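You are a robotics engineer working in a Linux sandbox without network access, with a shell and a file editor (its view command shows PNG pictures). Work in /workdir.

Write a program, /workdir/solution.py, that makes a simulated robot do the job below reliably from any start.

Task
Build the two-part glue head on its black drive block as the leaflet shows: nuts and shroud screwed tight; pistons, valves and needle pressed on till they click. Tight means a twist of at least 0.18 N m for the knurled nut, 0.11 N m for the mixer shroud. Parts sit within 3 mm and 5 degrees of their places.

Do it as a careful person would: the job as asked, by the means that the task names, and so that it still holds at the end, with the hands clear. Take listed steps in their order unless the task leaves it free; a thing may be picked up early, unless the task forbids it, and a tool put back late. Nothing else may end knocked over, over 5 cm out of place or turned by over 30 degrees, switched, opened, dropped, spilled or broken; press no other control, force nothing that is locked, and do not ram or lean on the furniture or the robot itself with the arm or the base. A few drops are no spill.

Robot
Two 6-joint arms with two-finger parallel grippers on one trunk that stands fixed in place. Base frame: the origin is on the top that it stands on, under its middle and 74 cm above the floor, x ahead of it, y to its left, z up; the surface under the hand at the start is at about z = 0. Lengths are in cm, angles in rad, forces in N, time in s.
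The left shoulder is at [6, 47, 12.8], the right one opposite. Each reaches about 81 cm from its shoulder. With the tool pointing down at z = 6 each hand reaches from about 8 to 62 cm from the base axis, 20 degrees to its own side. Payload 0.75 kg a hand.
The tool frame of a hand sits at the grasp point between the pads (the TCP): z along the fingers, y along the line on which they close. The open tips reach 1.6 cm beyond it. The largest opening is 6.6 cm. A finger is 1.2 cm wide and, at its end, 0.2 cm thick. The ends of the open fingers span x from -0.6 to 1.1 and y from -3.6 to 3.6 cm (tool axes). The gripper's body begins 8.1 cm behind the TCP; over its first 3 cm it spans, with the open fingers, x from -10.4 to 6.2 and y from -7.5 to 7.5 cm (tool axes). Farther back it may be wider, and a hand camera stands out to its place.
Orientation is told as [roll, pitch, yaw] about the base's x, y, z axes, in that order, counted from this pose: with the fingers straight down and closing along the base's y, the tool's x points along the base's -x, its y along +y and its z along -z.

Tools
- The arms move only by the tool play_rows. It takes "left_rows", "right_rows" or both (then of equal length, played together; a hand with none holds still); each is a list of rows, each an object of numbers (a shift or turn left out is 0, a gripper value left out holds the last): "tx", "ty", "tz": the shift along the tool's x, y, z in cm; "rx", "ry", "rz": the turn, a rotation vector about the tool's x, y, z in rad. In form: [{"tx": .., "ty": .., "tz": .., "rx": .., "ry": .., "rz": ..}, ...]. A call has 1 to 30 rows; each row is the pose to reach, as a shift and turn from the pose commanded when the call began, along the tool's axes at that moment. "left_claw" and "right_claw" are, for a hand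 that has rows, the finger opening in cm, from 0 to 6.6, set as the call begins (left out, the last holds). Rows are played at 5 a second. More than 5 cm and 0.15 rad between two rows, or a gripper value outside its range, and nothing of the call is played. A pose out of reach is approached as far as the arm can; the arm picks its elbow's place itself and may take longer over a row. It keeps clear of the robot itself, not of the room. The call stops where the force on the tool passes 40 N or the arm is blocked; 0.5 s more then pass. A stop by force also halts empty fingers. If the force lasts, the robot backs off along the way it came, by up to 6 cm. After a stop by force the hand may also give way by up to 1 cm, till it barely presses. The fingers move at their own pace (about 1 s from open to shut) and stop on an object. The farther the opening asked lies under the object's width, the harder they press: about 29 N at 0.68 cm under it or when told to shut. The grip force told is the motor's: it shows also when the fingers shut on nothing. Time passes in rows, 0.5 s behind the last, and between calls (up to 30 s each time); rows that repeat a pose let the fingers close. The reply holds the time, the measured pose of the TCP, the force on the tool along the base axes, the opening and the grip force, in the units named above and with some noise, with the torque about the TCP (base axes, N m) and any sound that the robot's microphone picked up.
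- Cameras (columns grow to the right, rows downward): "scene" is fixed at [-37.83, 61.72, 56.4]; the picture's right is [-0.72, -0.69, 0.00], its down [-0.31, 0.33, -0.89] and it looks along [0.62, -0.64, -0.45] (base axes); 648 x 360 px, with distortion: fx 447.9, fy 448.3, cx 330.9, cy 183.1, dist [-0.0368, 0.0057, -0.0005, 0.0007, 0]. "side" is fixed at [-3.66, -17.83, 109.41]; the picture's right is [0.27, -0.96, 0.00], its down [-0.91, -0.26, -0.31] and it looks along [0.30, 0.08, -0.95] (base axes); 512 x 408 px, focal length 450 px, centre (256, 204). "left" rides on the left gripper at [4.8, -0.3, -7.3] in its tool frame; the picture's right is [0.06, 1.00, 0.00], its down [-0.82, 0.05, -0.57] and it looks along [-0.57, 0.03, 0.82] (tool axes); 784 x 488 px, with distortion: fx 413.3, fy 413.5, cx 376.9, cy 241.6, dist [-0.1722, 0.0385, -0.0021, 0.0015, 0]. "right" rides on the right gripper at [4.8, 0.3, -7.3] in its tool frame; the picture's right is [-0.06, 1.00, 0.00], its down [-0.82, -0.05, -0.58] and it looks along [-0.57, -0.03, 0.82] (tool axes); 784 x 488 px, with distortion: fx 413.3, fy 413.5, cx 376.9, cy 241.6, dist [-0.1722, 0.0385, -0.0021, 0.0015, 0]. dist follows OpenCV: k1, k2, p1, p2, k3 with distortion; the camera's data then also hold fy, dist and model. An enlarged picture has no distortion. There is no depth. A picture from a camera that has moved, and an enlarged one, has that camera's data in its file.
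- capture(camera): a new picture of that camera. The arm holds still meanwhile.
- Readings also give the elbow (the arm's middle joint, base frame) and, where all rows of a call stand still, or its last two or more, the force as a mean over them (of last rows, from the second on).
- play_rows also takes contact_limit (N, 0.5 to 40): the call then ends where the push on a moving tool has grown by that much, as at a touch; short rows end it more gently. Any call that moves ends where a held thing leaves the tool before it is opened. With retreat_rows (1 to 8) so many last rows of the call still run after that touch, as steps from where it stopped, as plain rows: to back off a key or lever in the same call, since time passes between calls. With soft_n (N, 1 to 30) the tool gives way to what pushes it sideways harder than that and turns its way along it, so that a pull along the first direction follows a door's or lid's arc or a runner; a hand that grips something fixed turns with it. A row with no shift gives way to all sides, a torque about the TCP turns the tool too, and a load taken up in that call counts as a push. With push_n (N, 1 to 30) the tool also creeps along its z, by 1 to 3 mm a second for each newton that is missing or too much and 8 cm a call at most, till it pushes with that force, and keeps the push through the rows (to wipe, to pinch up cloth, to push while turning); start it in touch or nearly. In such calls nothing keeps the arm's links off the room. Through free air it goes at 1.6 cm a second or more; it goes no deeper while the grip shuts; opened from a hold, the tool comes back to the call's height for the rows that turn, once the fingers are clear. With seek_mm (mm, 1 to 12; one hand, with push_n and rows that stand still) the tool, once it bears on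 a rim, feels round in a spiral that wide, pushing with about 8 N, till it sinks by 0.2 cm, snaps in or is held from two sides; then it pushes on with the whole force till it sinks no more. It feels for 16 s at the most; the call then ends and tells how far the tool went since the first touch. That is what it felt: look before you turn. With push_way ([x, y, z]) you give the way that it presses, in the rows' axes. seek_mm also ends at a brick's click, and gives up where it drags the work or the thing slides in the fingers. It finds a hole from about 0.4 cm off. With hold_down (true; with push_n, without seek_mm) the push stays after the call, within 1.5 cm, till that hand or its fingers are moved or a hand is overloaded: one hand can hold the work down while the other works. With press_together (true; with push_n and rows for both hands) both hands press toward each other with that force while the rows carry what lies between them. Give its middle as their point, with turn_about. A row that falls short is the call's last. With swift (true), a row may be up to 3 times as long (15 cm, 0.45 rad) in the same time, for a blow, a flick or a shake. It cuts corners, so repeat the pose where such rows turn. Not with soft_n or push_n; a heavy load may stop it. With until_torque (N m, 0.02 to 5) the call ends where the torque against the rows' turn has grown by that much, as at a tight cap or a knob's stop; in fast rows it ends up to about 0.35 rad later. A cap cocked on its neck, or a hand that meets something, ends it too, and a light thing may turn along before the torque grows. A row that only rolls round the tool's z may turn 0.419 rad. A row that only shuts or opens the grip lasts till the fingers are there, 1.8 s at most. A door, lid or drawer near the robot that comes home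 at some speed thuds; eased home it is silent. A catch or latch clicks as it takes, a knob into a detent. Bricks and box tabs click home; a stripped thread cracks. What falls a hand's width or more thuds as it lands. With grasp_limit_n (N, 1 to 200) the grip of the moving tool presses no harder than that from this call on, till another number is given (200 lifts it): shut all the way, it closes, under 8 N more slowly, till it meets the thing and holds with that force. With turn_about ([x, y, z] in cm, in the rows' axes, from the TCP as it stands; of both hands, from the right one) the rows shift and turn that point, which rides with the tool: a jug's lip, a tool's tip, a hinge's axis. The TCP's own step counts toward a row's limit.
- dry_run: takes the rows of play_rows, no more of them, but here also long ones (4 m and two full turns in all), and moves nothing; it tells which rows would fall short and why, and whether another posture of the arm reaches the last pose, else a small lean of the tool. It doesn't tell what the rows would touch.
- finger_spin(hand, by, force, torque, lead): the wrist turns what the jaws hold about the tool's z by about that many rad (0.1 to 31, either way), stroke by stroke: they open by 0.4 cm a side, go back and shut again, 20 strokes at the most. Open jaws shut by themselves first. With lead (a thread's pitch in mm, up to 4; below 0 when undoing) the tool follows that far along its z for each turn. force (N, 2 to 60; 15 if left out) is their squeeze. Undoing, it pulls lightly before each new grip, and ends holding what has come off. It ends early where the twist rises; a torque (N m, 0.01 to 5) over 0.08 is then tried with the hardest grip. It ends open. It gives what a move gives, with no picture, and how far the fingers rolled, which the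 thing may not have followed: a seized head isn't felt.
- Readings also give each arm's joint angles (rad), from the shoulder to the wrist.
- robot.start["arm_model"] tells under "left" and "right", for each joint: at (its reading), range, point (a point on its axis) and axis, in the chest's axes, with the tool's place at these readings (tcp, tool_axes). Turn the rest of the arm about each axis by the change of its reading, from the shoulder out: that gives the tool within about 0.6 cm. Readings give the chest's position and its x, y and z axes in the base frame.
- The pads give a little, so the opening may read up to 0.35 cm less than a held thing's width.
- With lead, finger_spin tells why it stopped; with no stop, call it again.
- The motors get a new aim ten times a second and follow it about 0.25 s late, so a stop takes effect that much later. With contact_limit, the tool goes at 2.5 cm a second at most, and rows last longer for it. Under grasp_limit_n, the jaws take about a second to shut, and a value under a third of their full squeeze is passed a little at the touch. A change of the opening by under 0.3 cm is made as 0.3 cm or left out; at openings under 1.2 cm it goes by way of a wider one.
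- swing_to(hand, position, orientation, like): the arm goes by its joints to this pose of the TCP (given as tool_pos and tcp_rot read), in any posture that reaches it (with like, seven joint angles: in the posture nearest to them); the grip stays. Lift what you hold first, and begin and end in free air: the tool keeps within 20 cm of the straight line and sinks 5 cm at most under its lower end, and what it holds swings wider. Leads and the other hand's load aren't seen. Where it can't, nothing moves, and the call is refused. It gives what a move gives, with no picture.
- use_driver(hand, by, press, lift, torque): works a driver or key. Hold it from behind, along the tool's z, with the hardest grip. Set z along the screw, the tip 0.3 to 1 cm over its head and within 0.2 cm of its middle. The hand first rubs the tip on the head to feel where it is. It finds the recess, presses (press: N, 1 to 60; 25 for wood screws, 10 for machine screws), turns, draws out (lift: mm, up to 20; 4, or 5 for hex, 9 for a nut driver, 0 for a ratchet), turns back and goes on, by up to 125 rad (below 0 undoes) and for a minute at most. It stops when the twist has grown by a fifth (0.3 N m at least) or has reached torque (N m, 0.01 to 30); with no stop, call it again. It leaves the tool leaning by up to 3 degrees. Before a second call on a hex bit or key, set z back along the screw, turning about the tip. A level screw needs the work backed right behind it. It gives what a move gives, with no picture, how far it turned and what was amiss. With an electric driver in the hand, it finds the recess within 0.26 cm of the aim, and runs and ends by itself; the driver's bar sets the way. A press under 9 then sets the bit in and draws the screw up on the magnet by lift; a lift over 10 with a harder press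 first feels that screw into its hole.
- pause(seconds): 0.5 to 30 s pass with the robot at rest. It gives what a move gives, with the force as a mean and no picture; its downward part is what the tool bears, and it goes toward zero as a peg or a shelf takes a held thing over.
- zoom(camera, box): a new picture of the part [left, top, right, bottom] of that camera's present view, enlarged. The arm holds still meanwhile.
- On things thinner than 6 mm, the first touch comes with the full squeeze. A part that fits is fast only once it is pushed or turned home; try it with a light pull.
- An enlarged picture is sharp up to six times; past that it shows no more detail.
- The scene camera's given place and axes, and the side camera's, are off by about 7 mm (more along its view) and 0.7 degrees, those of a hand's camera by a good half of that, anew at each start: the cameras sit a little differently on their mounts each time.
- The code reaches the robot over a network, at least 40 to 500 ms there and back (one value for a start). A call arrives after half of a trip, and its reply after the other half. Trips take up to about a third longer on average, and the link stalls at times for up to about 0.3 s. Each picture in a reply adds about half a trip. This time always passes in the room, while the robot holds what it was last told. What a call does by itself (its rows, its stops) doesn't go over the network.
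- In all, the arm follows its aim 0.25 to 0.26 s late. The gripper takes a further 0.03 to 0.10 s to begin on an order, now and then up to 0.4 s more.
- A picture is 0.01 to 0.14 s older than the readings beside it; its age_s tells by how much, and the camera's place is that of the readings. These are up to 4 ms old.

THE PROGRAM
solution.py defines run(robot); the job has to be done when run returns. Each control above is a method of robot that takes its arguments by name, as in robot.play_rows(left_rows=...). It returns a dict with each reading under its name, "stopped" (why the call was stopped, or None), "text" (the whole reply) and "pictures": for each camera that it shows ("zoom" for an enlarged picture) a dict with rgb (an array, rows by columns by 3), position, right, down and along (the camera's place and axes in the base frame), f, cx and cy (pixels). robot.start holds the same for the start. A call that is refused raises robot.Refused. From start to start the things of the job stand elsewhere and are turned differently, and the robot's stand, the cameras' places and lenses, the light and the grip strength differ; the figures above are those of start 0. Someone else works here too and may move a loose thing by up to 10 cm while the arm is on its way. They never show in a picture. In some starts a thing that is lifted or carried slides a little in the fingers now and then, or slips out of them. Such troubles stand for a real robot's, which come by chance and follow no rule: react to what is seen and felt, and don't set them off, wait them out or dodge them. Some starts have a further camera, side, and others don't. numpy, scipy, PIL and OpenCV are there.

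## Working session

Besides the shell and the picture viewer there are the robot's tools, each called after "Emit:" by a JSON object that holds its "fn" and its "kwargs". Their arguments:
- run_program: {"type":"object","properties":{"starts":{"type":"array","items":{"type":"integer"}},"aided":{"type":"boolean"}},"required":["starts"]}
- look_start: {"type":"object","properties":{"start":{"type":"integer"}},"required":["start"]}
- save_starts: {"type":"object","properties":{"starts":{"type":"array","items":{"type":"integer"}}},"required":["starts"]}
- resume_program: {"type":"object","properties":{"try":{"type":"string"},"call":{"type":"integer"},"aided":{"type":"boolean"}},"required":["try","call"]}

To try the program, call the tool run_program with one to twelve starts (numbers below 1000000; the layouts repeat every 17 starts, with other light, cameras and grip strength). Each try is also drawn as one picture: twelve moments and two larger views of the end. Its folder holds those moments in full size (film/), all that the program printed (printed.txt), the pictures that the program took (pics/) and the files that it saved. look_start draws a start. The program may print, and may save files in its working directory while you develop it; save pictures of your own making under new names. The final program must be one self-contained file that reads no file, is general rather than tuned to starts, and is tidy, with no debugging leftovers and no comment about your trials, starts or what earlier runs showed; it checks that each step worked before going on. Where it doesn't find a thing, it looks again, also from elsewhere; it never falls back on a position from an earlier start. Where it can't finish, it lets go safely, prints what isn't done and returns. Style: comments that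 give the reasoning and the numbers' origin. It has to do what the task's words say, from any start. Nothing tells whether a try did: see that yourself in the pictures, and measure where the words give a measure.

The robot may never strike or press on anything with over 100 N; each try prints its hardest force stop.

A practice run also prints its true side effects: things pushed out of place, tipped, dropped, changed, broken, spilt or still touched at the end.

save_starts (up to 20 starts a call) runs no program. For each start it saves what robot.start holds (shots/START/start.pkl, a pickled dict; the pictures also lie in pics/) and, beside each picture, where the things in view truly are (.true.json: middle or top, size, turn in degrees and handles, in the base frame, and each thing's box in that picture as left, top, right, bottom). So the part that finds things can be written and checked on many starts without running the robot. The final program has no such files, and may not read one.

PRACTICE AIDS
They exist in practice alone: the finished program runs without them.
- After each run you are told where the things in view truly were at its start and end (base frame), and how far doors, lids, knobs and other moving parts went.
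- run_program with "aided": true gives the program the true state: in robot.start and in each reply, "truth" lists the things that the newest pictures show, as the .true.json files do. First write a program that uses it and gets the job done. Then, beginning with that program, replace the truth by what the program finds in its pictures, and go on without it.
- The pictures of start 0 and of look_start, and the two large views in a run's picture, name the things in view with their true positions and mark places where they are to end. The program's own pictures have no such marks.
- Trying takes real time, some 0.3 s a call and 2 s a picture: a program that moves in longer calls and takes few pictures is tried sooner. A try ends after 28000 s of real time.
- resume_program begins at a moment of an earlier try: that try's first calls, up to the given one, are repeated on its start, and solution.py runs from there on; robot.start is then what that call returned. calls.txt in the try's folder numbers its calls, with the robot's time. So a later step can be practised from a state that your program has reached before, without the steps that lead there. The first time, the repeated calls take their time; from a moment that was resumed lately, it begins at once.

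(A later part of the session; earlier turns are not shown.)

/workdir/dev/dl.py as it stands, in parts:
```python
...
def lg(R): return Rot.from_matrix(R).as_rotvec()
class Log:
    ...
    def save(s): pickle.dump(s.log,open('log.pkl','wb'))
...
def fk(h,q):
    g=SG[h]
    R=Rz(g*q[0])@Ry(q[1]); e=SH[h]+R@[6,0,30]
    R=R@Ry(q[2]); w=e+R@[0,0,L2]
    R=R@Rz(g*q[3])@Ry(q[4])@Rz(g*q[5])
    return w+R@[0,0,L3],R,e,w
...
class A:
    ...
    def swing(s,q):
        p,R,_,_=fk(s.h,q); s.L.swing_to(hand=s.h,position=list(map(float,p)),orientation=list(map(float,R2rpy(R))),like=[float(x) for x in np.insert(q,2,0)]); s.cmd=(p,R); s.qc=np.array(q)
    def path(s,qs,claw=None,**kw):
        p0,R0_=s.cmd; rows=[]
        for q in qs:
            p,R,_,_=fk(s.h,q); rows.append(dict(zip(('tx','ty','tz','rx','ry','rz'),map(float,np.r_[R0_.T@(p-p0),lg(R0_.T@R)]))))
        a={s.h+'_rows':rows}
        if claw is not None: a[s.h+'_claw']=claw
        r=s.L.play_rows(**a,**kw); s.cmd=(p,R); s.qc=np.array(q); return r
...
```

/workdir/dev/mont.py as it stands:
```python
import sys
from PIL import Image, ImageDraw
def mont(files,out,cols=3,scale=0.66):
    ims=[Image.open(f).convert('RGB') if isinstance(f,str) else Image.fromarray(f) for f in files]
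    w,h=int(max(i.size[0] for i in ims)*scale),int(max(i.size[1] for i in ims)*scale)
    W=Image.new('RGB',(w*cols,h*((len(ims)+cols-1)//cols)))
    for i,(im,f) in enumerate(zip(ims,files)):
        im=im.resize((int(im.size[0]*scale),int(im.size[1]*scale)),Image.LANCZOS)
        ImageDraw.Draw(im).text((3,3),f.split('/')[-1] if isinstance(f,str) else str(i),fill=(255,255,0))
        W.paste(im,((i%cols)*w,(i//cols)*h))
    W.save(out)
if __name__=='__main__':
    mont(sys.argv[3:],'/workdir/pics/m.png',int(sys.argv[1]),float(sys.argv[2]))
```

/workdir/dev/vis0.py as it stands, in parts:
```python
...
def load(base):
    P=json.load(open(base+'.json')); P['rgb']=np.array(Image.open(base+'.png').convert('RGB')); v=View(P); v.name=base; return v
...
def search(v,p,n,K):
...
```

```bash
cd /workdir; cat dev/vis0.py dev/blockfit.py dev/kin1.py; python3 - <<'E'
import pickle,collections,re
rec=pickle.load(open('runs/010_start1/rec.pkl','rb'))
print(len(rec)); 
c=collections.Counter(re.sub(r'[-\d\.]+','N',t)[:200] for _,_,t in rec)
for k,v in c.most_common(12): print(v,k)
print([r[1] for r in rec[:60]])
print(rec[0][2])
E
```

```text
"""first parametric edge fitter, used to measure shapes"""
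import numpy as np, cv2, json
from PIL import Image
from dl import rv, lg
class View:
    def __init__(s,pic):
        s.rgb=np.asarray(pic['rgb']); s.img=cv2.GaussianBlur(s.rgb.astype(np.float32),(0,0),0.7)
        s.f=np.array([pic['f'],pic.get('fy',pic['f'])]); s.c=np.array([pic['cx'],pic['cy']])
        s.d=pic.get('dist'); R=np.array([pic['right'],pic['down'],pic['along']],float).T
        u,_,v=np.linalg.svd(R); s.R=u@v; s.t=np.array(pic['position'],float); s.H,s.W=s.rgb.shape[:2]
        s.mask=np.ones((s.H,s.W),bool)
    def px(s,X):
        z=np.maximum(X[:,2],0.5); x=X[:,0]/z; y=X[:,1]/z
        if s.d is not None:
            k1,k2,p1,p2,_=s.d; r=x*x+y*y; g=1+k1*r+k2*r*r
            x,y=x*g+2*p1*x*y+p2*(r+2*x*x), y*g+p1*(r+2*y*y)+2*p2*x*y
        return np.c_[x,y]*s.f+s.c
def load(base):
    P=json.load(open(base+'.json')); P['rgb']=np.array(Image.open(base+'.png').convert('RGB')); v=View(P); v.name=base; return v
def lathe_edges(prof,c,xy=(0,0),n=None,crease=()):
    """prof: (r,z) bottom to top. returns P,T,ok"""
    prof=np.array(prof,float); o=np.array([xy[0],xy[1],0.]); c=c-o
    rho=np.hypot(c[0],c[1]); ph=np.arctan2(c[1],c[0]); Ps=[];Ts=[];oks=[]
    pr=np.vstack([[0,prof[0,1]],prof,[0,prof[-1,1]]]); d=np.diff(pr,axis=0); nr=np.c_[d[:,1],-d[:,0]]
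    a=np.linspace(0,2*np.pi,32,endpoint=False); e=np.c_[np.cos(a),np.sin(a),0*a]
    for i,(r,z) in enumerate(prof):
        P=e*r+[0,0,z]; v=c-P; vr=(v*e).sum(1)
        f0=vr*nr[i,0]+v[:,2]*nr[i,1]>0; f1=vr*nr[i+1,0]+v[:,2]*nr[i+1,1]>0
        convex=d[i,0]*d[i+1,1]-d[i,1]*d[i+1,0]>1e-9
        ok=((f0!=f1)&convex)|((f0&f1)&(i in crease))
        Ps.append(P);Ts.append(np.c_[-e[:,1],e[:,0],0*a]);oks.append(ok)
    for (r0,z0),(r1,z1) in zip(prof[:-1],prof[1:]):
        m=10; u=(np.arange(m)+.5)/m; dz=z1-z0
        k=(r0+(r1-r0)*(c[2]-z0)/(dz if abs(dz)>1e-3 else 1e-3))/rho
        for sg in(1,-1):
            b=ph+sg*np.arccos(np.clip(k,-1,1)); E=np.array([np.cos(b),np.sin(b),0])
            A=E*r0+[0,0,z0];B=E*r1+[0,0,z1]
            Ps.append(A+u[:,None]*(B-A));Ts.append(np.tile(B-A+[0,0,1e-9],(m,1)));oks.append(np.full(m,abs(k)<1 and dz>0.25)&((np.arange(m)%2==0)|(dz>1.2)))
    return np.vstack(Ps)+o,np.vstack(Ts),np.concatenate(oks)
def lathe_hides(prof,c,P,xy=(0,0),eps=0.03):
    prof=np.array(prof,float); o=np.array([xy[0],xy[1],0.]); c=c-o; D=P-o-c; out=np.zeros(len(P),bool)
    dd=D[:,0]**2+D[:,1]**2+1e-9; tc=-(c[0]*D[:,0]+c[1]*D[:,1])/dd; dz=np.where(abs(D[:,2])<1e-6,1e-6,D[:,2])
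    for (r0,z0),(r1,z1) in zip(prof[:-1],prof[1:]):
        if z1-z0<0.05: continue
        ta=(z0+.01-c[2])/dz; tb=(z1-.01-c[2])/dz; lo=np.maximum(np.minimum(ta,tb),0); hi=np.minimum(np.maximum(ta,tb),1)
        for t in(lo,hi,np.clip(tc,lo,hi)):
            X=c+t[:,None]*D
            out|=(lo<hi)&(np.hypot(X[:,0],X[:,1])<r0+(r1-r0)*(X[:,2]-z0)/(z1-z0)-eps)
    return out
def box_edges(hx,hy,z0,z1,ch,c,bottom=False):
    Ps=[];Ts=[];oks=[]
    for ax,sg in((0,1),(0,-1),(1,1),(1,-1)):
        h,w=(hx,hy) if ax==0 else (hy,hx); m=40 if ax==0 else 16; u=np.linspace(-1,1,m)*(w-0.5)
        n=np.zeros(3);n[ax]=sg;t=np.zeros(3);t[1-ax]=1;Z=np.array([0,0,1.])
        top=n*(h-ch)+Z*z1; low=n*h+Z*(z1-ch); ft=c[2]>z1; fc=(c-top)@(n+Z)>0; fs=(c-low)@n>0
        for A,ok in((top,ft and not fc),(low,fc),(n*h+Z*z0,fs and bottom)):
            Ps.append(A+u[:,None]*t);Ts.append(np.tile(t,(m,1)));oks.append(np.full(m,ok))
    return np.vstack(Ps),np.vstack(Ts),np.concatenate(oks)
def box_hides(hx,hy,z0,z1,c,P,eps=0.12):
    lo=np.array([-hx+eps,-hy+eps,z0]);hi=np.array([hx-eps,hy-eps,z1-eps]);D=P-c;D=np.where(abs(D)<1e-9,1e-9,D)
    a=(lo-c)/D;b=(hi-c)/D
    return np.maximum(np.minimum(a,b).max(1),0)<np.minimum(np.maximum(a,b).min(1),1)
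def square_edges(C,U,V,c):
    C,U,V=map(lambda x:np.array(x,float),(C,U,V)); u=np.linspace(-.7,.7,5)[:,None]; n=np.cross(U,V); n/=np.linalg.norm(n)
    P=np.vstack([C+U+u*V,C-U+u*V,C+V+u*U,C-V+u*U]); T=np.vstack([np.tile(V,(10,1)),np.tile(U,(10,1))])
    return P,T,np.full(20,(c-C)@n>0.25*np.linalg.norm(c-C))
def ring_edges(C,r,c,n=16):
    a=np.linspace(0,2*np.pi,n,endpoint=False)
    return np.c_[np.cos(a),np.sin(a),0*a]*r+C,np.c_[-np.sin(a),np.cos(a),0*a],np.full(n,c[2]>C[2])
def cat(E): return [np.concatenate([e[i] for e in E]) for i in range(3)]
def search(v,p,n,K):
    s=np.arange(-K-1,K+2,dtype=np.float32); t=np.c_[-n[:,1],n[:,0]]; prof=0
    for o in(-1.5,0,1.5):
        m=(p+o*t)[:,None,:]+s[None,:,None]*n[:,None,:]
        prof=prof+cv2.remap(v.img,m.astype(np.float32),None,cv2.INTER_LINEAR,borderMode=cv2.BORDER_REPLICATE)/3
    g=np.linalg.norm(prof[:,2:]-prof[:,:-2],axis=2); mean=prof.mean((1,2))[:,None]
    a,b,c=g[:,:-2],g[:,1:-1],g[:,2:]; pk=(b>a)&(b>=c)
    off=s[2:-2]+np.clip(.5*(a-c)/np.minimum(a-2*b+c,-1e-6),-.5,.5)
    w=b/(mean+40); w=pk*w*w/(w*w+.15**2)
    return off,w
def measure(v,R,t,P,T,ok,K):
    X=P@R.T+t; p=v.px(X); T=T/np.linalg.norm(T,axis=1)[:,None]; d=v.px(X+0.01*T@R.T)-p
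    n=np.c_[d[:,1],-d[:,0]]/(np.linalg.norm(d,axis=1)[:,None]+1e-12)
    ok=ok&(X[:,2]>2)&(p[:,0]>3)&(p[:,0]<v.W-4)&(p[:,1]>3)&(p[:,1]<v.H-4)&(np.hypot(X[:,0],X[:,1])<1.6*X[:,2])
    i=np.flatnonzero(ok); i=i[v.mask[p[i,1].astype(int),p[i,0].astype(int)]]
    if len(i)==0: return i,p[i],n[i],np.zeros((0,1)),np.zeros((0,1))
    off,w=search(v,p[i],n[i],K)
    return i,p[i],n[i],off,w
def soft(off,w,sig):
    k=w*np.exp(-.5*(off/sig)**2); S=k.sum(1)
    return (k*off).sum(1)/(S+1e-9), S/(S+0.1)
def draw(v,p,q=None,k=1,im=None):
    if im is None: im=cv2.resize(v.rgb,None,fx=k,fy=k,interpolation=cv2.INTER_CUBIC)
    for j,x in enumerate(p):
        cv2.circle(im,tuple(np.round((x*k+(k-1)/2)*8).astype(int)),8,(255,0,255) if q is not None and q[j]<.4 else (255,255,0),-1,cv2.LINE_AA,3)
    return im
import sys,glob,pickle; sys.path.insert(0,'/workdir/dev')
from vis0 import *
from dl import *
from mont import mont
np.set_printoptions(precision=2,suppress=True,linewidth=160)
D0=dict(px=4.2,py=9.5,pz=.8,pc=.1,kx=2.5,ky=7.6,kz=3.2,kc=.15,ty=6.4,tr=.6,hz=8.3,t2=.4,t2z=10.2,t3=.3,tz=11.65,ay=2.1,by=2.1,ar=.7,br=.6,qz=4.5,a2=.4,b2=.3,rz=5.45,sx=3.4,sy=8.7,sr=.45,sz=1.,ly=2.1,lz=2.0,lh=.7)
def block(d,c):
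    Ls=[]
    for g in(1,-1): Ls.append(([(d['tr'],d['kz']),(d['tr'],d['hz']),(d['t2'],d['hz']),(d['t2'],d['t2z']),(d['t3'],d['t2z']),(d['t3'],d['tz']-.1),(d['t3']-.1,d['tz'])],(0,g*d['ty']),(0,1)))
    for y,r,r2 in((d['ay'],d['ar'],d['a2']),(-d['by'],d['br'],d['b2'])): Ls.append(([(r,d['kz']),(r,d['qz']),(r2,d['qz']),(r2,d['rz']-.12),(r2-.12,d['rz'])],(0,y),(1,)))
    E=[lathe_edges(p,c,xy,crease=cr) for p,xy,cr in Ls]
    E+=[box_edges(d['px'],d['py'],0,d['pz'],d['pc'],c),box_edges(d['kx'],d['ky'],d['pz'],d['kz'],d['kc'],c,True)]
    for g in(1,-1):
        E.append(square_edges([-d['kx'],g*d['ly'],d['lz']],[0,0,d['lh']],[0,d['lh'],0],c))
        for k in(1,-1): E.append(ring_edges(np.array([k*d['sx'],g*d['sy'],d['sz']]),d['sr']*.5,c,8))
    P,T,ok=cat(E)
    return P,T,ok,Ls
def blockvis(d,c):
    P,T,ok,Ls=block(d,c)
    for p,xy,_ in Ls: ok&=~lathe_hides(p,c,P,xy)
    ok&=~box_hides(d['kx'],d['ky'],0,d['kz'],c,P)
    return P,T,ok
def fingermask(v):
    m=np.ones((v.H,v.W),np.uint8)
    if v.d is not None and v.W==784:
        cv2.fillPoly(m,[np.array([[0,235],[235,150],[250,205],[150,488],[0,488]]),np.array([[784,265],[505,150],[490,205],[600,488],[784,488]])],0)
    v.mask=m>0
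def fitpose(v,R,t,model,sigs):
    for sig in sigs:
        P,T,ok=model(-R.T@t); i,p,n,off,w=measure(v,R,t,P,T,ok,int(3*sig+3)); X=P[i]@R.T+t; c0=X.mean(0); r=np.zeros(len(i)); x=np.zeros(6)
        J=np.stack([((v.px(X+1e-3*(np.eye(3)[k] if k<3 else np.cross(np.eye(3)[k-3],X-c0)))-p)*n).sum(1)*1e3 for k in range(6)],1)
        for it in range(4):
            e,q=soft(off-(J@x)[:,None],w,sig)
            x+=np.linalg.solve(J.T@(J*q[:,None])+np.diag([1,1,1,100,100,100])*sig**2*.3,J.T@(q*e))
        R=rv(x[3:])@R; t=rv(x[3:])@(t-c0)+c0+x[:3]
    return R,t,q.mean(),p,q
if __name__=='__main__':
    fs=[f[:-4] for f in sorted(glob.glob('runs/005_start1/pics/*.png')) if '/000' not in f]
    B=np.array([25,8,0.]); out=[];ims=[]
    for f in fs:
        v=load(f); fingermask(v); R=v.R.T; t=R@(B-v.t); best=None
        g=cv2.GaussianBlur(v.img,(0,0),2.5); gm=np.sqrt((cv2.Sobel(g,-1,1,0)**2+cv2.Sobel(g,-1,0,1)**2).sum(2)); gm=gm/(gm+60)
        P,T,ok=blockvis(D0,-R.T@t); P=P[ok]; c=[]
        for dx in np.arange(-3.5,3.6,.25):
            for dy in np.arange(-3.5,3.6,.25):
                for a in (-.08,-.04,0,.04,.08):
                    p=v.px((P@Rz(a).T+[dx,dy,0])@R.T+t).astype(int); k=(p[:,0]>=0)&(p[:,0]<v.W)&(p[:,1]>=0)&(p[:,1]<v.H); p=p[k]
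                    c.append((((gm[p[:,1],p[:,0]]-.25)*v.mask[p[:,1],p[:,0]]).sum(),dx,dy,a))
        c.sort(reverse=True)
        for _,dx,dy,a in c[:60:5]:
            r=fitpose(v,R@Rz(a),t+R@[dx,dy,0],lambda c:blockvis(D0,c),(6,5,4,3,2,1.5,1,1))
            if best is None or r[4].sum()>best[4].sum(): best=r
        R2,t2,q,p,qq=best; Rw=R2.T; tw=B-R2.T@t2
        print(f[-9:],round(q,2),len(p),tw-v.t,np.degrees(lg(Rw@v.R.T)))
        out.append((f,R2,t2,q)); ims.append(draw(v,p,qq))
    pickle.dump(out,open('dev/poses005.pkl','wb')); mont(ims[:12:2]+ims[11::3],'pics/m.png',3,.66)
import sys,glob,pickle; sys.path.insert(0,'/workdir/dev')
from vis0 import *
from dl import *
from scipy.optimize import least_squares
np.set_printoptions(precision=2,suppress=True,linewidth=160)
def captures(run):
    L=pickle.load(open(run+'/log.pkl','rb')); fs=[f[:-4] for f in sorted(glob.glob(run+'/pics/*.png')) if '/000' not in f]
    out={};last={};i=0
    for n,k,d in L:
        last.update(d)
        if n in('capture','zoom'): out[fs[i]]=(k['camera'],dict(last),d); i+=1
    return out
def mount(h):
    g=1 if h=='left' else -1
    R=np.array([[.06*g,.998,0],[-.816,.049*g,-.575],[-.5745,.0345*g,.818]]).T; u,_,v=np.linalg.svd(R); return u@v,np.array([4.77,-.27*g,-7.32])
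def campose(h,q,x):
    p,R,_,_=fk(h,q+x[:6]); Rm,tm=mount(h)
    Rb=rv(x[15:18]); p=Rb@(p-SH[h])+SH[h]+x[6:9]; R=Rb@R
    return R@rv(x[12:15])@Rm, p+R@(tm+x[9:12])
if __name__=='__main__':
    C=captures('runs/005_start1'); poses=[p for p in pickle.load(open('dev/poses005.pkl','rb')) if p[3]>.7]; X={}
    for h in('left','right'):
      for name,sig in(('joints',[.1]*6+[1e-4]*3+[.4]*3+[.007]*3+[1e-5]*3),('joints+shift',[.1]*6+[5]*3+[.4]*3+[.007]*3+[1e-5]*3),('all',[.1]*6+[5]*3+[.4]*3+[.007]*3+[.1]*3)):
        D=[(q6(C[f][1][h+'_joint angles']),R.T,np.array([25,8,0])-R.T@t) for f,R,t,_ in poses if C[f][0]==h]
        def res(x):
            r=[]
            for q,R,t in D:
                Rp,tp=campose(h,q,x); r+=[(tp-t+np.cross(lg(Rp@R.T),[25,8,4]-t))/.05,lg(Rp@R.T)/.003]
            return np.r_[np.concatenate(r),x/sig]
        s=least_squares(res,np.zeros(18)); r=s.fun[:-18].reshape(-1,6)
        print(h,name,'dq',np.degrees(s.x[:6]),'shift',s.x[6:9],'mount',s.x[9:12],np.degrees(s.x[12:15]),'base',np.degrees(s.x[15:]),'rms',r[:,:3].std(0)*.05,np.degrees(r[:,3:].std(0)*.003))
        if name=='joints+shift': X[h]=s.x
    pickle.dump(X,open('dev/kin1.pkl','wb'))
260
49 right hand would fall short: row N, N, N, N, N, N, N, N, N, N, N, N, N, N, N, N, N, N, N, N, N, N, N, N (row N: the arm would meet the robot's body; short by N cm and N rad; no clear posture reaches t
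31 right hand would fall short: row N, N, N, N, N, N, N, N, N, N, N, N, N, N, N, N, N, N, N, N, N, N, N, N, N (row N: the arm would meet the robot's body; short by N cm and N rad; no clear posture reache
24 right hand would fall short: row N, N, N, N, N, N, N, N, N, N, N, N, N, N, N, N, N, N, N, N, N, N, N, N (row N: joint N at its end (N is at the shoulder); short by N cm and N rad; no clear posture rea
11 right hand would fall short: row N, N, N, N, N, N, N, N, N, N, N, N, N, N, N, N, N (row N: the arm would meet the robot's body; short by N cm and N rad; no clear posture reaches the last pose from her
11 right hand would fall short: row N, N, N, N, N, N, N, N, N, N, N, N, N, N, N, N (row N: the arm would meet the robot's body; short by N cm and N rad; no clear posture reaches the last pose from here)
10 right hand would fall short: row N, N, N, N, N, N, N, N, N, N, N (row N: the arm would meet the robot's body; short by N cm and N rad; no clear posture reaches the last pose from here)
9 right hand would fall short: row N, N, N, N, N, N, N, N, N (row N: the arm would meet the robot's body; short by N cm and N rad; no clear posture reaches the last pose from here; it does with the tool
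9 right hand would fall short: row N, N, N, N, N, N, N, N, N, N, N, N, N, N, N (row N: the arm would meet the robot's body; short by N cm and N rad; no clear posture reaches the last pose from here)
9 right hand would fall short: row N, N, N, N, N, N, N, N, N, N, N, N, N, N, N, N, N, N, N, N, N, N, N (row N: the arm would meet the robot's body; short by N cm and N rad; no clear posture reaches the 
8 right hand would fall short: row N, N, N, N, N, N, N, N, N, N, N, N, N, N, N, N, N, N, N, N (row N: the arm would meet the robot's body; short by N cm and N rad; no clear posture reaches the last pose
8 right hand would fall short: row N, N, N, N, N, N, N, N, N, N, N, N, N (row N: the arm would meet the robot's body; short by N cm and N rad; no clear posture reaches the last pose from here)
8 right hand would fall short: row N, N, N, N, N, N, N, N, N, N, N, N, N, N, N, N, N, N, N, N, N, N (row N: the arm would meet the robot's body; short by N cm and N rad; no clear posture reaches the las
[10, 15, 7, 21, 10, 3, 2, 10, 3, 3, 16, 3, 17, 7, 3, 2, 11, 14, 8, 3, 5, 18, 12, 3, 3, 5, 10, None, 10, 5, 10, 3, 16, 2, 2, 11, 4, 3, 13, 2, 3, 3, 15, 1, 3, 20, 8, 3, 2, 3, 7, 5, 2, 2, 17, 3, 10, 2, 17, 16]
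right hand would fall short: row 11, 12, 13, 14, 15, 16, 17, 18, 19, 20, 21, 22, 23, 24, 25, 26, 27 (row 11: the arm would meet the robot's body; short by 0.5 cm and 0.0 rad; no clear posture reaches the last pose from here; it does with the tool turned by [-0.035, 0.524, 0.0] rad about the base axes)
```

View /workdir/start0/pics/000_scene.png

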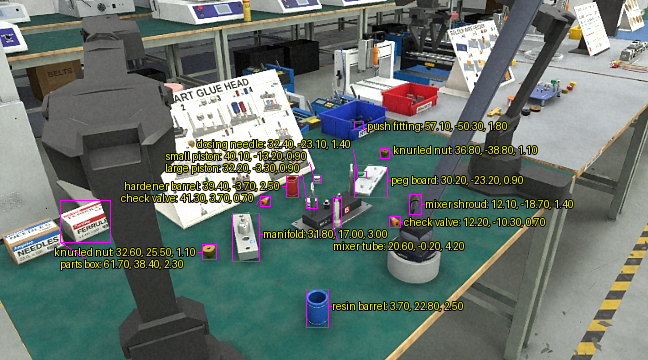

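```bash
cd /workdir; python3 - <<'E'
import pickle,sys,re; sys.path.insert(0,'dev')
from dl import *
np.set_printoptions(precision=2,suppress=True,linewidth=200)
rec=pickle.load(open('runs/010_start1/rec.pkl','rb'))
n=0
for qs,i,t in rec:
    if i is None or 'body' not in t: continue
    q=qs[i]; p,R,e,w=fk('right',q)
    m=re.search(r'short by ([\d\.]+) cm',t)
    if n<70: print(i,'p',p,'z',R[:,2],'x',R[:,0],'w',w,'e',e,'q',q,m.group(1))
    n+=1
print(n)
E
```

```text
10 p [ 13.08 -16.04   3.74] z [-0. -0. -1.] x [-1.   -0.07  0.  ] w [ 13.08 -16.04  23.72] e [  7.83 -39.01  42.28] q [1.35 0.07 2.16 0.   0.9  1.27] 0.5
15 p [  1.99 -11.95   8.77] z [-0.54  0.28 -0.79] x [-0.7   0.36  0.61] w [ 12.82 -17.53  24.61] e [  7.43 -40.82  42.73] q [1.34 0.01 2.21 0.83 0.93 1.3 ] 0.5
7 p [ 12.07 -18.95   7.26] z [ 0.  0. -1.] x [ 0. -1. -0.] w [ 12.07 -18.95  27.24] e [  6.7  -43.77  43.22] q [ 1.36 -0.09  2.22  0.    1.01 -0.21] 0.9
21 p [13.59 -1.53 10.22] z [ 0.01  0.43 -0.91] x [-0.02 -0.9  -0.43] w [ 13.43 -10.02  28.3 ] e [  8.12 -36.46  41.44] q [ 1.37  0.16  1.86  0.12  0.69 -0.26] 1.2
10 p [15.26 -4.13  6.26] z [ 0.  0. -1.] x [-0.18 -0.98 -0.  ] w [15.26 -4.13 26.24] e [  9.48 -30.86  38.56] q [ 1.36  0.37  1.62  0.    1.15 -0.04] 0.8
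3 p [ 22.6  -16.89  12.85] z [ 0.69  0.07 -0.72] x [-0.72 -0.07 -0.69] w [  8.78 -18.27  27.21] e [  6.34 -43.54  43.2 ] q [ 1.47 -0.08  2.22 -0.9   1.05  1.87] 4.2
2 p [  9.05 -22.23  14.4 ] z [-0. -0. -1.] x [ 0.47 -0.88  0.  ] w [  9.05 -22.23  34.38] e [  5.54 -50.7   43.17] q [ 1.45 -0.32  2.19  0.    1.27 -0.62] 3.0
10 p [13.78 -7.71 15.31] z [-0.02 -0.   -1.  ] x [-1.   -0.06  0.02] w [14.21 -7.68 35.28] e [  8.21 -36.43  41.42] q [1.36 0.16 1.61 0.02 1.37 1.3 ] 1.1
3 p [  9.6  -23.7    4.64] z [-0. -0. -1.] x [-0.42 -0.91  0.  ] w [  9.6  -23.7   24.62] e [  6.03 -46.83  43.39] q [ 1.42 -0.19  2.44  0.    0.89  0.28] 2.4
16 p [14.84 -4.75 13.27] z [-0. -0. -1.] x [-0.17  0.99 -0.  ] w [14.84 -4.75 33.25] e [  8.86 -33.35  40.03] q [1.36 0.28 1.52 0.   1.34 2.77] 1.0
17 p [15.41 -3.63 18.46] z [ 0.  0. -1.] x [0.98 0.19 0.  ] w [15.41 -3.63 38.44] e [  9.06 -32.92  39.79] q [ 1.36  0.29  1.32  0.    1.53 -1.98] 0.7
7 p [17.31 -8.75 15.6 ] z [ 0.27  0.41 -0.87] x [-0.48 -0.73 -0.49] w [ 12.   -16.92  33.05] e [  6.49 -44.57  43.29] q [ 1.37 -0.12  2.04 -0.26  0.76  0.53] 1.1
3 p [  9.26 -22.58   4.13] z [ 0.  0. -1.] x [0.91 0.42 0.  ] w [  9.26 -22.58  24.11] e [  6.22 -45.39  43.35] q [ 1.44 -0.14  2.41  0.    0.87 -2.13] 3.1
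2 p [ 12.59 -22.21  12.4 ] z [ 0.43  0.3  -0.85] x [-0.5  -0.71 -0.5 ] w [  3.99 -28.3   29.38] e [  6.89 -55.25  42.25] q [ 1.68 -0.47  2.49 -0.61  0.93  1.09] 7.3
11 p [14.28 -9.19 13.03] z [-0. -0. -1.] x [-0.88  0.47 -0.  ] w [14.28 -9.19 33.01] e [  8.14 -37.24  41.72] q [1.36 0.14 1.73 0.   1.28 1.84] 0.7
14 p [15.46 -6.06 17.48] z [ 0.08  0.11 -0.99] x [-0.57 -0.81 -0.14] w [13.87 -8.29 37.27] e [  7.96 -37.36  41.77] q [ 1.37  0.13  1.59 -0.06  1.29  0.43] 1.2
8 p [ 12.39 -18.48   4.73] z [-0. -0. -1.] x [-0.56  0.83 -0.  ] w [ 12.39 -18.48  24.71] e [  7.18 -41.74  42.92] q [ 1.35 -0.02  2.24  0.    0.92  2.33] 0.7
5 p [ 12.39 -18.83  14.8 ] z [-0. -0. -1.] x [-0.86 -0.51  0.  ] w [ 12.39 -18.83  34.78] e [  6.03 -46.86  43.39] q [ 1.35 -0.19  2.05  0.    1.28  0.81] 0.4
18 p [13.36 -4.42 19.46] z [-0.06  0.14 -0.99] x [-0.4   0.91  0.15] w [14.58 -7.22 39.21] e [  8.27 -36.46  41.43] q [1.36 0.16 1.48 0.09 1.37 2.5 ] 0.7
12 p [ 13.32 -12.2   18.44] z [-0. -0. -1.] x [ 0.04 -1.    0.  ] w [ 13.32 -12.2   38.42] e [  7.21 -41.24  42.82] q [ 1.36 -0.    1.72  0.    1.42 -0.24] 1.2
3 p [  5.04 -23.89  15.61] z [-0.  0. -1.] x [ 0.2  -0.98 -0.  ] w [  5.04 -23.89  35.59] e [  6.25 -52.99  42.8 ] q [ 1.61 -0.39  2.21  0.    1.33 -0.16] 6.9
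5 p [  7.58 -21.96   6.61] z [-0.19  0.05 -0.98] x [ 0.95 -0.25 -0.2 ] w [ 11.36 -22.96  26.2 ] e [  6.01 -46.96  43.39] q [ 1.35 -0.2   2.38  0.24  0.97 -1.67] 0.9
10 p [14.94 -7.21  8.46] z [ 0.  0. -1.] x [-0.12 -0.99 -0.  ] w [14.94 -7.21 28.44] e [  8.91 -34.07  40.37] q [ 1.35  0.25  1.73  0.    1.16 -0.1 ] 0.5
10 p [15.81 -3.67 18.88] z [-0. -0. -1.] x [-0.38  0.93 -0.  ] w [15.81 -3.67 38.86] e [  9.19 -32.92  39.77] q [1.35 0.29 1.31 0.   1.54 2.53] 0.4
5 p [ 10.62 -19.88  13.19] z [-0.01  0.28 -0.96] x [ 0.03 -0.96 -0.28] w [ 10.79 -25.4   32.39] e [  4.7  -52.87  42.8 ] q [ 1.35 -0.4   2.32  0.08  0.95 -0.29] 0.5
10 p [ 12.7  -16.25  10.38] z [ 0.  0. -1.] x [-1.   -0.02 -0.  ] w [ 12.7  -16.25  30.36] e [  6.92 -42.79  43.09] q [ 1.36 -0.06  2.07  0.    1.13  1.33] 1.1
3 p [  4.46 -23.87   4.98] z [ 0.    0.11 -0.99] x [-0.03 -0.99 -0.11] w [  4.39 -26.15  24.83] e [  6.21 -49.74  43.27] q [ 1.65 -0.29  2.52 -0.02  0.79  0.12] 8.9
16 p [14.07 -7.83  5.98] z [ 0.  0. -1.] x [-0.35  0.94  0.  ] w [14.07 -7.83 25.96] e [  8.74 -33.68  40.21] q [1.37 0.26 1.8  0.   1.08 2.59] 1.3
2 p [ 10.64 -22.27  11.83] z [ 0.   -0.19 -0.98] x [-0.03 -0.98  0.19] w [ 10.59 -18.38  31.43] e [  6.23 -45.56  43.36] q [ 1.41 -0.15  2.13 -0.03  1.35 -0.12] 2.2
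2 p [ 10.76 -22.29  13.62] z [ 0.  0. -1.] x [-0.99  0.12 -0.  ] w [ 10.76 -22.29  33.6 ] e [  5.38 -50.19  43.22] q [ 1.38 -0.3   2.2   0.    1.24  1.5 ] 1.0
11 p [18.34 -6.35 16.04] z [ 0.21  0.08 -0.97] x [-0.9  -0.37 -0.22] w [14.22 -8.02 35.52] e [  8.16 -36.77  41.55] q [ 1.36  0.15  1.62 -0.2   1.25  1.03] 0.9
4 p [ 11.25 -22.3    6.46] z [-0. -0. -1.] x [-0.13 -0.99  0.  ] w [ 11.25 -22.3   26.44] e [  6.1  -46.51  43.39] q [ 1.36 -0.18  2.35  0.    0.97 -0.08] 1.1
13 p [ 13.72 -10.46   4.55] z [ 0.  0. -1.] x [-0.77 -0.64 -0.  ] w [ 13.72 -10.46  24.53] e [  8.52 -35.08  40.86] q [1.36 0.21 1.93 0.   0.99 0.67] 1.1
2 p [ 10.53 -20.82   8.21] z [ 0.29  0.27 -0.92] x [-0.44 -0.82 -0.38] w [  4.66 -26.16  26.55] e [  6.26 -51.12  43.11] q [ 1.63 -0.33  2.49 -0.46  0.78  0.88] 7.7
3 p [  5.04 -23.89  17.06] z [ 0. -0. -1.] x [ 0.26 -0.96  0.  ] w [  5.04 -23.89  37.04] e [  6.26 -53.32  42.73] q [ 1.61 -0.41  2.17  0.    1.38 -0.23] 6.8
3 p [  9.8  -23.19   2.78] z [-0.2  -0.19 -0.96] x [ 0.69  0.67 -0.28] w [ 13.74 -19.33  21.98] e [  7.87 -40.32  42.6 ] q [ 1.3   0.03  2.3   0.16  1.06 -2.71] 3.4
15 p [14.14 -7.95  2.86] z [ 0.  0. -1.] x [-0.11  0.99  0.  ] w [14.14 -7.95 22.84] e [  9.05 -32.37  39.5 ] q [1.37 0.31 1.85 0.   0.98 2.83] 1.1
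1 p [ 20.1  -27.43  14.92] z [ 0.46 -0.25 -0.85] x [-0.84 -0.43 -0.33] w [ 10.83 -22.51  31.92] e [  5.46 -49.76  43.26] q [ 1.38 -0.29  2.25 -0.54  1.39  1.14] 0.6
3 p [ 10.73 -21.14   2.56] z [ 0.  0. -1.] x [-0.76  0.65  0.  ] w [ 10.73 -21.14  22.54] e [  6.8  -42.65  43.07] q [ 1.39 -0.05  2.38  0.    0.82  2.1 ] 1.6
20 p [ 3.51 -3.11  7.02] z [-0.68  0.16 -0.72] x [-0.7   0.16  0.7 ] w [17.04 -6.25 21.37] e [ 10.52 -30.32  38.05] q [1.31 0.4  1.76 0.85 1.18 1.11] 1.0
8 p [ 12.29 -17.66  19.3 ] z [ 0.  0. -1.] x [0.91 0.41 0.  ] w [ 12.29 -17.66  39.28] e [  6.06 -46.72  43.39] q [ 1.36 -0.19  1.9   0.    1.43 -2.21] 1.0
2 p [  7.59 -21.89  15.79] z [ 0.  0. -1.] x [ 0.97 -0.25 -0.  ] w [  7.59 -21.89  35.77] e [  5.75 -50.91  43.14] q [ 1.51 -0.33  2.15  0.    1.32 -1.39] 4.5
3 p [  0.59 -23.83  15.35] z [-0.28  0.11 -0.95] x [ 0.89 -0.35 -0.3 ] w [  6.12 -25.98  34.43] e [  5.95 -54.91  42.35] q [ 1.57 -0.46  2.3   0.3   1.21 -1.3 ] 6.7
7 p [ 12.21 -17.48  11.59] z [-0. -0. -1.] x [-0.19  0.98 -0.  ] w [ 12.21 -17.48  31.57] e [  6.52 -44.51  43.29] q [ 1.36 -0.11  2.09  0.    1.17  2.75] 1.1
5 p [  9.71 -19.62  12.79] z [-0.09  0.08 -0.99] x [-0.75  0.65  0.12] w [ 11.54 -21.19  32.62] e [  5.66 -48.58  43.35] q [ 1.36 -0.25  2.19  0.12  1.15  2.02] 0.7
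2 p [  5.57 -21.08  15.23] z [-0.  0. -1.] x [ 0.59 -0.81 -0.  ] w [  5.57 -21.08  35.21] e [  6.05 -49.98  43.25] q [ 1.59 -0.29  2.14  0.    1.3  -0.62] 6.7
2 p [  6.63 -20.2    6.91] z [ 0.24 -0.01 -0.97] x [ 0.89 -0.39  0.23] w [  1.77 -20.05  26.29] e [  5.6  -44.47  43.29] q [ 1.73 -0.11  2.29 -0.28  1.03 -0.86] 10.6
17 p [14.86 -4.38  3.41] z [ 0.  0. -1.] x [ 0.43 -0.9  -0.  ] w [14.86 -4.38 23.39] e [  9.53 -30.03  38.01] q [ 1.37  0.41  1.67  0.    1.06 -0.65] 1.1
10 p [13.99 -8.63 11.28] z [-0. -0. -1.] x [-0.99 -0.14  0.  ] w [13.99 -8.63 31.26] e [  8.23 -36.28  41.37] q [1.37 0.17 1.75 0.   1.23 1.23] 1.1
2 p [  8.57 -22.29  15.68] z [ 0.17 -0.09 -0.98] x [-0.99 -0.05 -0.16] w [  5.23 -20.57  35.3 ] e [  6.07 -49.47  43.29] q [ 1.6  -0.28  2.12 -0.17  1.4   1.6 ] 6.0
17 p [15.45 -3.09 16.72] z [-0. -0. -1.] x [ 0.47 -0.88  0.  ] w [15.45 -3.09 36.7 ] e [  9.17 -32.29  39.44] q [ 1.36  0.32  1.35  0.    1.48 -0.71] 0.8
16 p [ 7.85 -8.51  4.87] z [-0.25  0.23 -0.94] x [-0.7   0.63  0.34] w [ 12.95 -13.13  23.63] e [  8.11 -36.72  41.54] q [1.37 0.15 2.06 0.43 0.79 1.82] 1.2
15 p [15.41 -5.22 19.35] z [-0. -0. -1.] x [-0.9   0.43 -0.  ] w [15.41 -5.22 39.33] e [  8.82 -34.47  40.57] q [1.35 0.24 1.38 0.   1.53 1.8 ] 0.4
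2 p [  8.33 -22.15  15.67] z [-0. -0. -1.] x [-1.   -0.02  0.  ] w [  8.33 -22.15  35.65] e [  5.62 -51.08  43.12] q [ 1.48 -0.33  2.15  0.    1.32  1.46] 3.4
23 p [ 9.71 -3.55  8.3 ] z [-0.27  0.04 -0.96] x [-0.95  0.14  0.28] w [15.15 -4.34 27.5 ] e [  9.33 -31.46  38.94] q [1.36 0.35 1.61 0.3  1.21 1.39] 1.3
3 p [  7.11 -22.92   9.87] z [-0. -0. -1.] x [-0.32  0.95 -0.  ] w [  7.11 -22.92  29.85] e [  5.87 -49.72  43.27] q [ 1.52 -0.29  2.32  0.    1.11  2.77] 5.1
3 p [ -2.38 -24.    12.66] z [-0.6   0.12 -0.79] x [ 0.77 -0.16 -0.61] w [  9.62 -26.46  28.45] e [  5.06 -52.34  42.91] q [ 1.4  -0.38  2.45  0.73  1.16 -1.88] 2.0
3 p [  5.23 -23.96  14.8 ] z [-0.  0. -1.] x [0.23 0.97 0.  ] w [  5.23 -23.96  34.78] e [  6.2  -52.85  42.83] q [ 1.6  -0.39  2.23  0.    1.3  -2.88] 6.7
4 p [ 12.32 -21.73   8.91] z [ 0.05  0.11 -0.99] x [-0.43 -0.9  -0.12] w [ 11.28 -23.89  28.75] e [  5.43 -49.48  43.29] q [ 1.35 -0.28  2.36 -0.03  0.95  0.24] 0.4
3 p [  5.44 -23.86   8.44] z [-0.  0. -1.] x [-1.   -0.08 -0.  ] w [  5.44 -23.86  28.42] e [  6.07 -49.93  43.25] q [ 1.59 -0.29  2.38  0.    1.05  1.51] 7.1
14 p [15.44 -8.72  9.98] z [ 0.03 -0.16 -0.99] x [-0.18  0.97 -0.16] w [14.86 -5.61 29.71] e [  8.96 -33.19  39.94] q [ 1.36  0.28  1.64 -0.06  1.37  2.76] 0.8
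3 p [  8.83 -21.49   4.75] z [-0. -0. -1.] x [-0.93 -0.38  0.  ] w [  8.83 -21.49  24.73] e [  6.23 -44.89  43.32] q [ 1.46 -0.13  2.37  0.    0.9   1.07] 3.8
3 p [ 11.24 -23.51  18.43] z [ 0.  0. -1.] x [-0.94 -0.34 -0.  ] w [ 11.24 -23.51  38.41] e [  4.78 -52.47  42.88] q [ 1.35 -0.38  2.1   0.    1.42  1.  ] 0.4
2 p [  7.98 -22.3   20.23] z [-0.03  0.07 -1.  ] x [-0.87  0.49  0.06] w [  8.58 -23.79  40.15] e [  5.28 -53.5   42.69] q [ 1.46 -0.41  2.07  0.04  1.42  1.97] 3.2
9 p [ 12.34 -17.36   6.47] z [-0.  0. -1.] x [-0.2  -0.98 -0.  ] w [ 12.34 -17.36  26.45] e [  7.1  -41.87  42.94] q [ 1.36 -0.03  2.18  0.    0.99 -0.01] 1.3
21 p [11.43 -2.16 12.91] z [-0.14  0.42 -0.9 ] x [ 0.28 -0.85 -0.44] w [ 14.22 -10.53  30.83] e [  8.09 -37.74  41.88] q [ 1.35  0.12  1.83  0.32  0.82 -0.72] 0.4
6 p [ 12.21 -17.84   2.86] z [-0.  0. -1.] x [ 0.81 -0.59 -0.  ] w [ 12.21 -17.84  22.84] e [  7.5  -39.97  42.54] q [ 1.36  0.04  2.25  0.    0.85 -1.16] 0.8
3 p [  4.4  -22.9    6.03] z [-0.12  0.11 -0.99] x [ 0.75 -0.65 -0.16] w [  6.83 -25.    25.75] e [  5.91 -49.31  43.31] q [ 1.53 -0.27  2.47  0.17  0.85 -1.  ] 6.1
7 p [ 12.82 -15.69   4.13] z [ 0.  0. -1.] x [ 0.17 -0.99 -0.  ] w [ 12.82 -15.69  24.11] e [  7.74 -39.02  42.28] q [ 1.36  0.07  2.15  0.    0.92 -0.38] 0.7
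22 p [ 7.48 -2.54  4.94] z [-0.46  0.52 -0.72] x [-0.48  0.54  0.69] w [ 16.63 -12.93  19.35] e [ 10.15 -33.68  40.03] q [1.27 0.28 2.06 1.14 0.71 1.25] 0.4
232
```

```bash
cd /workdir; python3 - <<'E'
import pickle,sys,re; sys.path.insert(0,'dev')
from dl import *
np.set_printoptions(precision=2,suppress=True,linewidth=200)
rec=pickle.load(open('runs/010_start1/rec.pkl','rb'))
n=0
for qs,i,t in rec:
    if i is None: print('ok',qs[-1],fk('right',qs[-1])[0]); continue
    q=qs[i]; p,R,e,w=fk('right',q)
    if 'body' in t and q[0]>1.34: continue
    print(i,'p',p,'z',R[:,2],'x',R[:,0],'q',q,t[t.find('('):][:70])
E
cat > solution.py <<'E'
import sys,re; sys.path.insert(0,'/workdir/dev')
from dl import *
np.set_printoptions(precision=2,suppress=True,linewidth=160)
def run(robot):
    L=Log(robot)
    try:
        for h in ('left','right'):
            a=A(L,h); q0=np.array([.2,-.4,1.9,0,1.2,0]); a.swing(q0)
            def dry(qs):
                p0,R0_=a.cmd; rows=[]
                for q in qs:
                    p,R,_,_=fk(h,q); rows.append(dict(zip(('tx','ty','tz','rx','ry','rz'),map(float,np.r_[R0_.T@(p-p0),lg(R0_.T@R)]))))
                return L.dry_run(**{h+'_rows':rows})['text']
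            for s in (1,-1):
              for q1 in (-.4,-1.0):
                qs=[np.r_[s*x,q1,q0[2:]] for x in np.arange(.2,3.05,.1)]
                t=dry(qs); print(h,s,q1,t[:330].replace(', ',','))
            for x in (1.3,1.5,1.7,1.9,2.2):
                try: a.swing(np.r_[x,q0[1:]]); print(h,x,'ok',L.last[h+'_joint angles'])
                except robot.Refused as e: print(h,x,str(e)[:100])
            a.swing(q0)
    finally: L.save()
E
```

```text
3 p [ 19.77 -20.09  17.36] z [ 0.56  0.34 -0.76] x [0.65 0.39 0.65] q [ 1.44 -0.46  2.37 -0.72  0.88 -1.88] (row 4: joint 6 at its end (1 is at the shoulder); short by 1.1 cm and
3 p [ 18.1  -17.48  18.  ] z [-0.02 -0.03 -1.  ] x [ 0.56  0.83 -0.04] q [ 1.18 -0.1   1.84  0.01  1.43 -2.94] (row 4: joint 6 at its end (1 is at the shoulder); short by 0.4 cm and
3 p [ 16.96 -20.4    9.  ] z [-0.16 -0.18 -0.97] x [ 0.65  0.72 -0.25] q [ 1.13  0.03  2.03  0.07  1.32 -2.88] (row 4: joint 6 at its end (1 is at the shoulder); short by 0.5 cm and
3 p [ 12.6  -19.39   5.04] z [-0.02 -0.01 -1.  ] x [ 0.87  0.5  -0.02] q [ 1.32 -0.04  2.26  0.02  0.94 -2.35] (row 4: joint 6 at its end (1 is at the shoulder); short by 1.3 cm and
ok [1.25 0.23 1.91 1.16 0.98 1.25] [ 5.24 -0.79 12.88]
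3 p [ 20.32 -18.89  11.26] z [ 0.7   0.39 -0.6 ] x [0.53 0.29 0.8 ] q [ 1.55 -0.26  2.56 -1.32  0.8  -1.12] (row 4: joint 6 at its end (1 is at the shoulder); short by 1.7 cm and
3 p [  9.8  -23.19   2.78] z [-0.2  -0.19 -0.96] x [ 0.69  0.67 -0.28] q [ 1.3   0.03  2.3   0.16  1.06 -2.71] (row 4: the arm would meet the robot's body; short by 3.4 cm and 2.304
20 p [ 3.51 -3.11  7.02] z [-0.68  0.16 -0.72] x [-0.7   0.16  0.7 ] q [1.31 0.4  1.76 0.85 1.18 1.11] (row 21: the arm would meet the robot's body; short by 1.0 cm and 0.0 
3 p [ 18.1  -21.07   7.44] z [-0.15 -0.17 -0.97] x [ 0.63  0.74 -0.22] q [ 1.1   0.04  2.07  0.06  1.25 -2.93] (row 4: joint 6 at its end (1 is at the shoulder); short by 0.5 cm and
3 p [ 13.46 -19.65   4.74] z [ 0.1   0.23 -0.97] x [0.4  0.88 0.25] q [ 1.34 -0.18  2.45 -0.08  0.62 -2.89] (row 4: joint 6 at its end (1 is at the shoulder); short by 0.5 cm and
ok [1.24 0.1  1.92 1.04 0.88 1.52] [ 7.94 -0.99 16.44]
3 p [ 17.9  -14.06  11.9 ] z [ 0.07  0.09 -0.99] x [0.62 0.77 0.11] q [ 1.25 -0.03  1.98 -0.04  1.08 -2.77] (row 4: joint 6 at its end (1 is at the shoulder); short by 0.7 cm and
22 p [ 7.48 -2.54  4.94] z [-0.46  0.52 -0.72] x [-0.48  0.54  0.69] q [1.27 0.28 2.06 1.14 0.71 1.25] (row 23: the arm would meet the robot's body; short by 0.4 cm and 0.0 
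20 p [ 6.03 -5.47  3.62] z [-0.67  0.12 -0.74] x [-0.72  0.13  0.68] q [1.24 0.44 1.82 0.81 1.17 0.98] (row 21: the arm would meet the robot's body; short by 0.4 cm and 0.0 
3 p [ 20.65 -19.14   2.71] z [-0. -0. -1.] x [ 0.88  0.48 -0.  ] q [ 1.09  0.09  2.19  0.    0.86 -2.56] (row 4: joint 6 at its end (1 is at the shoulder); short by 1.0 cm and
3 p [ 14.01 -21.88   2.57] z [-0.15 -0.26 -0.95] x [ 0.47  0.83 -0.3 ] q [ 1.22  0.13  2.17  0.06  1.14 -3.  ] (row 4: joint 6 at its end (1 is at the shoulder); short by 0.5 cm and
ok [ 1.27  0.45  1.71  0.93  1.18 -2.03] [ 4.84 -1.    6.99]
3 p [ 20.32 -16.59   3.09] z [ 0.  0. -1.] x [0.75 0.66 0.  ] q [ 1.13  0.14  2.1   0.    0.9  -2.74] (row 4: joint 6 at its end (1 is at the shoulder); short by 0.8 cm and
3 p [21.93 -5.7  18.35] z [ 0.43  0.69 -0.59] x [0.31 0.5  0.81] q [ 1.31 -0.14  2.17 -0.93  0.31 -2.06] (row 4: joint 6 at its end (1 is at the shoulder); short by 0.7 cm and
3 p [ 18.39 -14.64  12.51] z [ 0.37  0.44 -0.82] x [0.53 0.63 0.57] q [ 1.36 -0.27  2.34 -0.52  0.58 -2.28] (row 4: joint 6 at its end (1 is at the shoulder); short by 0.9 cm and
3 p [29.04 -7.07 16.6 ] z [ 0.55  0.6  -0.58] x [0.39 0.43 0.81] q [ 1.17 -0.05  2.14 -1.14  0.3  -1.81] (row 4: joint 6 at its end (1 is at the shoulder); short by 1.0 cm and
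ok [1.3  0.14 2.14 1.53 0.56 1.17] [ 8.01 -0.5  10.88]
3 p [ 15.41 -22.36   8.36] z [ 0.  0. -1.] x [0.71 0.7  0.  ] q [ 1.21 -0.18  2.28  0.    1.05 -2.71] (row 4: joint 6 at its end (1 is at the shoulder); short by 0.8 cm and
3 p [ 19.65 -17.79  19.75] z [-0.  0. -1.] x [ 0.66  0.75 -0.  ] q [ 1.13 -0.12  1.81  0.    1.45 -2.86] (row 4: joint 6 at its end (1 is at the shoulder); short by 0.5 cm and
3 p [ 26.24 -14.97   9.19] z [-0. -0. -1.] x [ 0.65  0.76 -0.  ] q [ 1.01  0.15  1.84  0.    1.15 -2.99] (row 4: joint 6 at its end (1 is at the shoulder); short by 0.3 cm and
3 p [ 20.19 -17.72  16.69] z [ 0.19  0.33 -0.92] x [0.46 0.8  0.38] q [ 1.14 -0.33  2.17 -0.04  0.91 -3.03] (row 4: joint 6 at its end (1 is at the shoulder); short by 0.3 cm and
3 p [ 20.82 -18.6   13.97] z [ 0.06  0.09 -0.99] x [0.56 0.82 0.11] q [ 1.1  -0.15  2.04 -0.01  1.14 -3.02] (row 4: joint 6 at its end (1 is at the shoulder); short by 0.4 cm and
3 p [ 24.97 -13.66   7.77] z [-0.23 -0.18 -0.96] x [ 0.75  0.6  -0.29] q [ 1.    0.36  1.62  0.1   1.44 -2.84] (row 4: joint 6 at its end (1 is at the shoulder); short by 0.7 cm and
3 p [ 13.06 -23.39   2.1 ] z [-0.36 -0.35 -0.86] x [ 0.62  0.6  -0.5 ] q [ 1.13  0.23  2.13  0.19  1.28 -2.88] (row 4: joint 6 at its end (1 is at the shoulder); short by 0.7 cm and
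3 p [ 11.94 -22.12   8.67] z [-0.22 -0.13 -0.97] x [ 0.83  0.5  -0.25] q [ 1.21 -0.08  2.18  0.17  1.25 -2.54] (row 4: joint 6 at its end (1 is at the shoulder); short by 1.0 cm and
3 p [ 11.9  -20.19   6.79] z [-0.39 -0.26 -0.88] x [ 0.74  0.48 -0.47] q [ 1.17  0.14  2.04  0.27  1.38 -2.66] (row 4: joint 6 at its end (1 is at the shoulder); short by 1.0 cm and
3 p [ 13.49 -22.64  15.87] z [ 0.  0. -1.] x [0.87 0.49 0.  ] q [ 1.27 -0.32  2.13  0.    1.32 -2.38] (row 4: joint 6 at its end (1 is at the shoulder); short by 1.0 cm and
```

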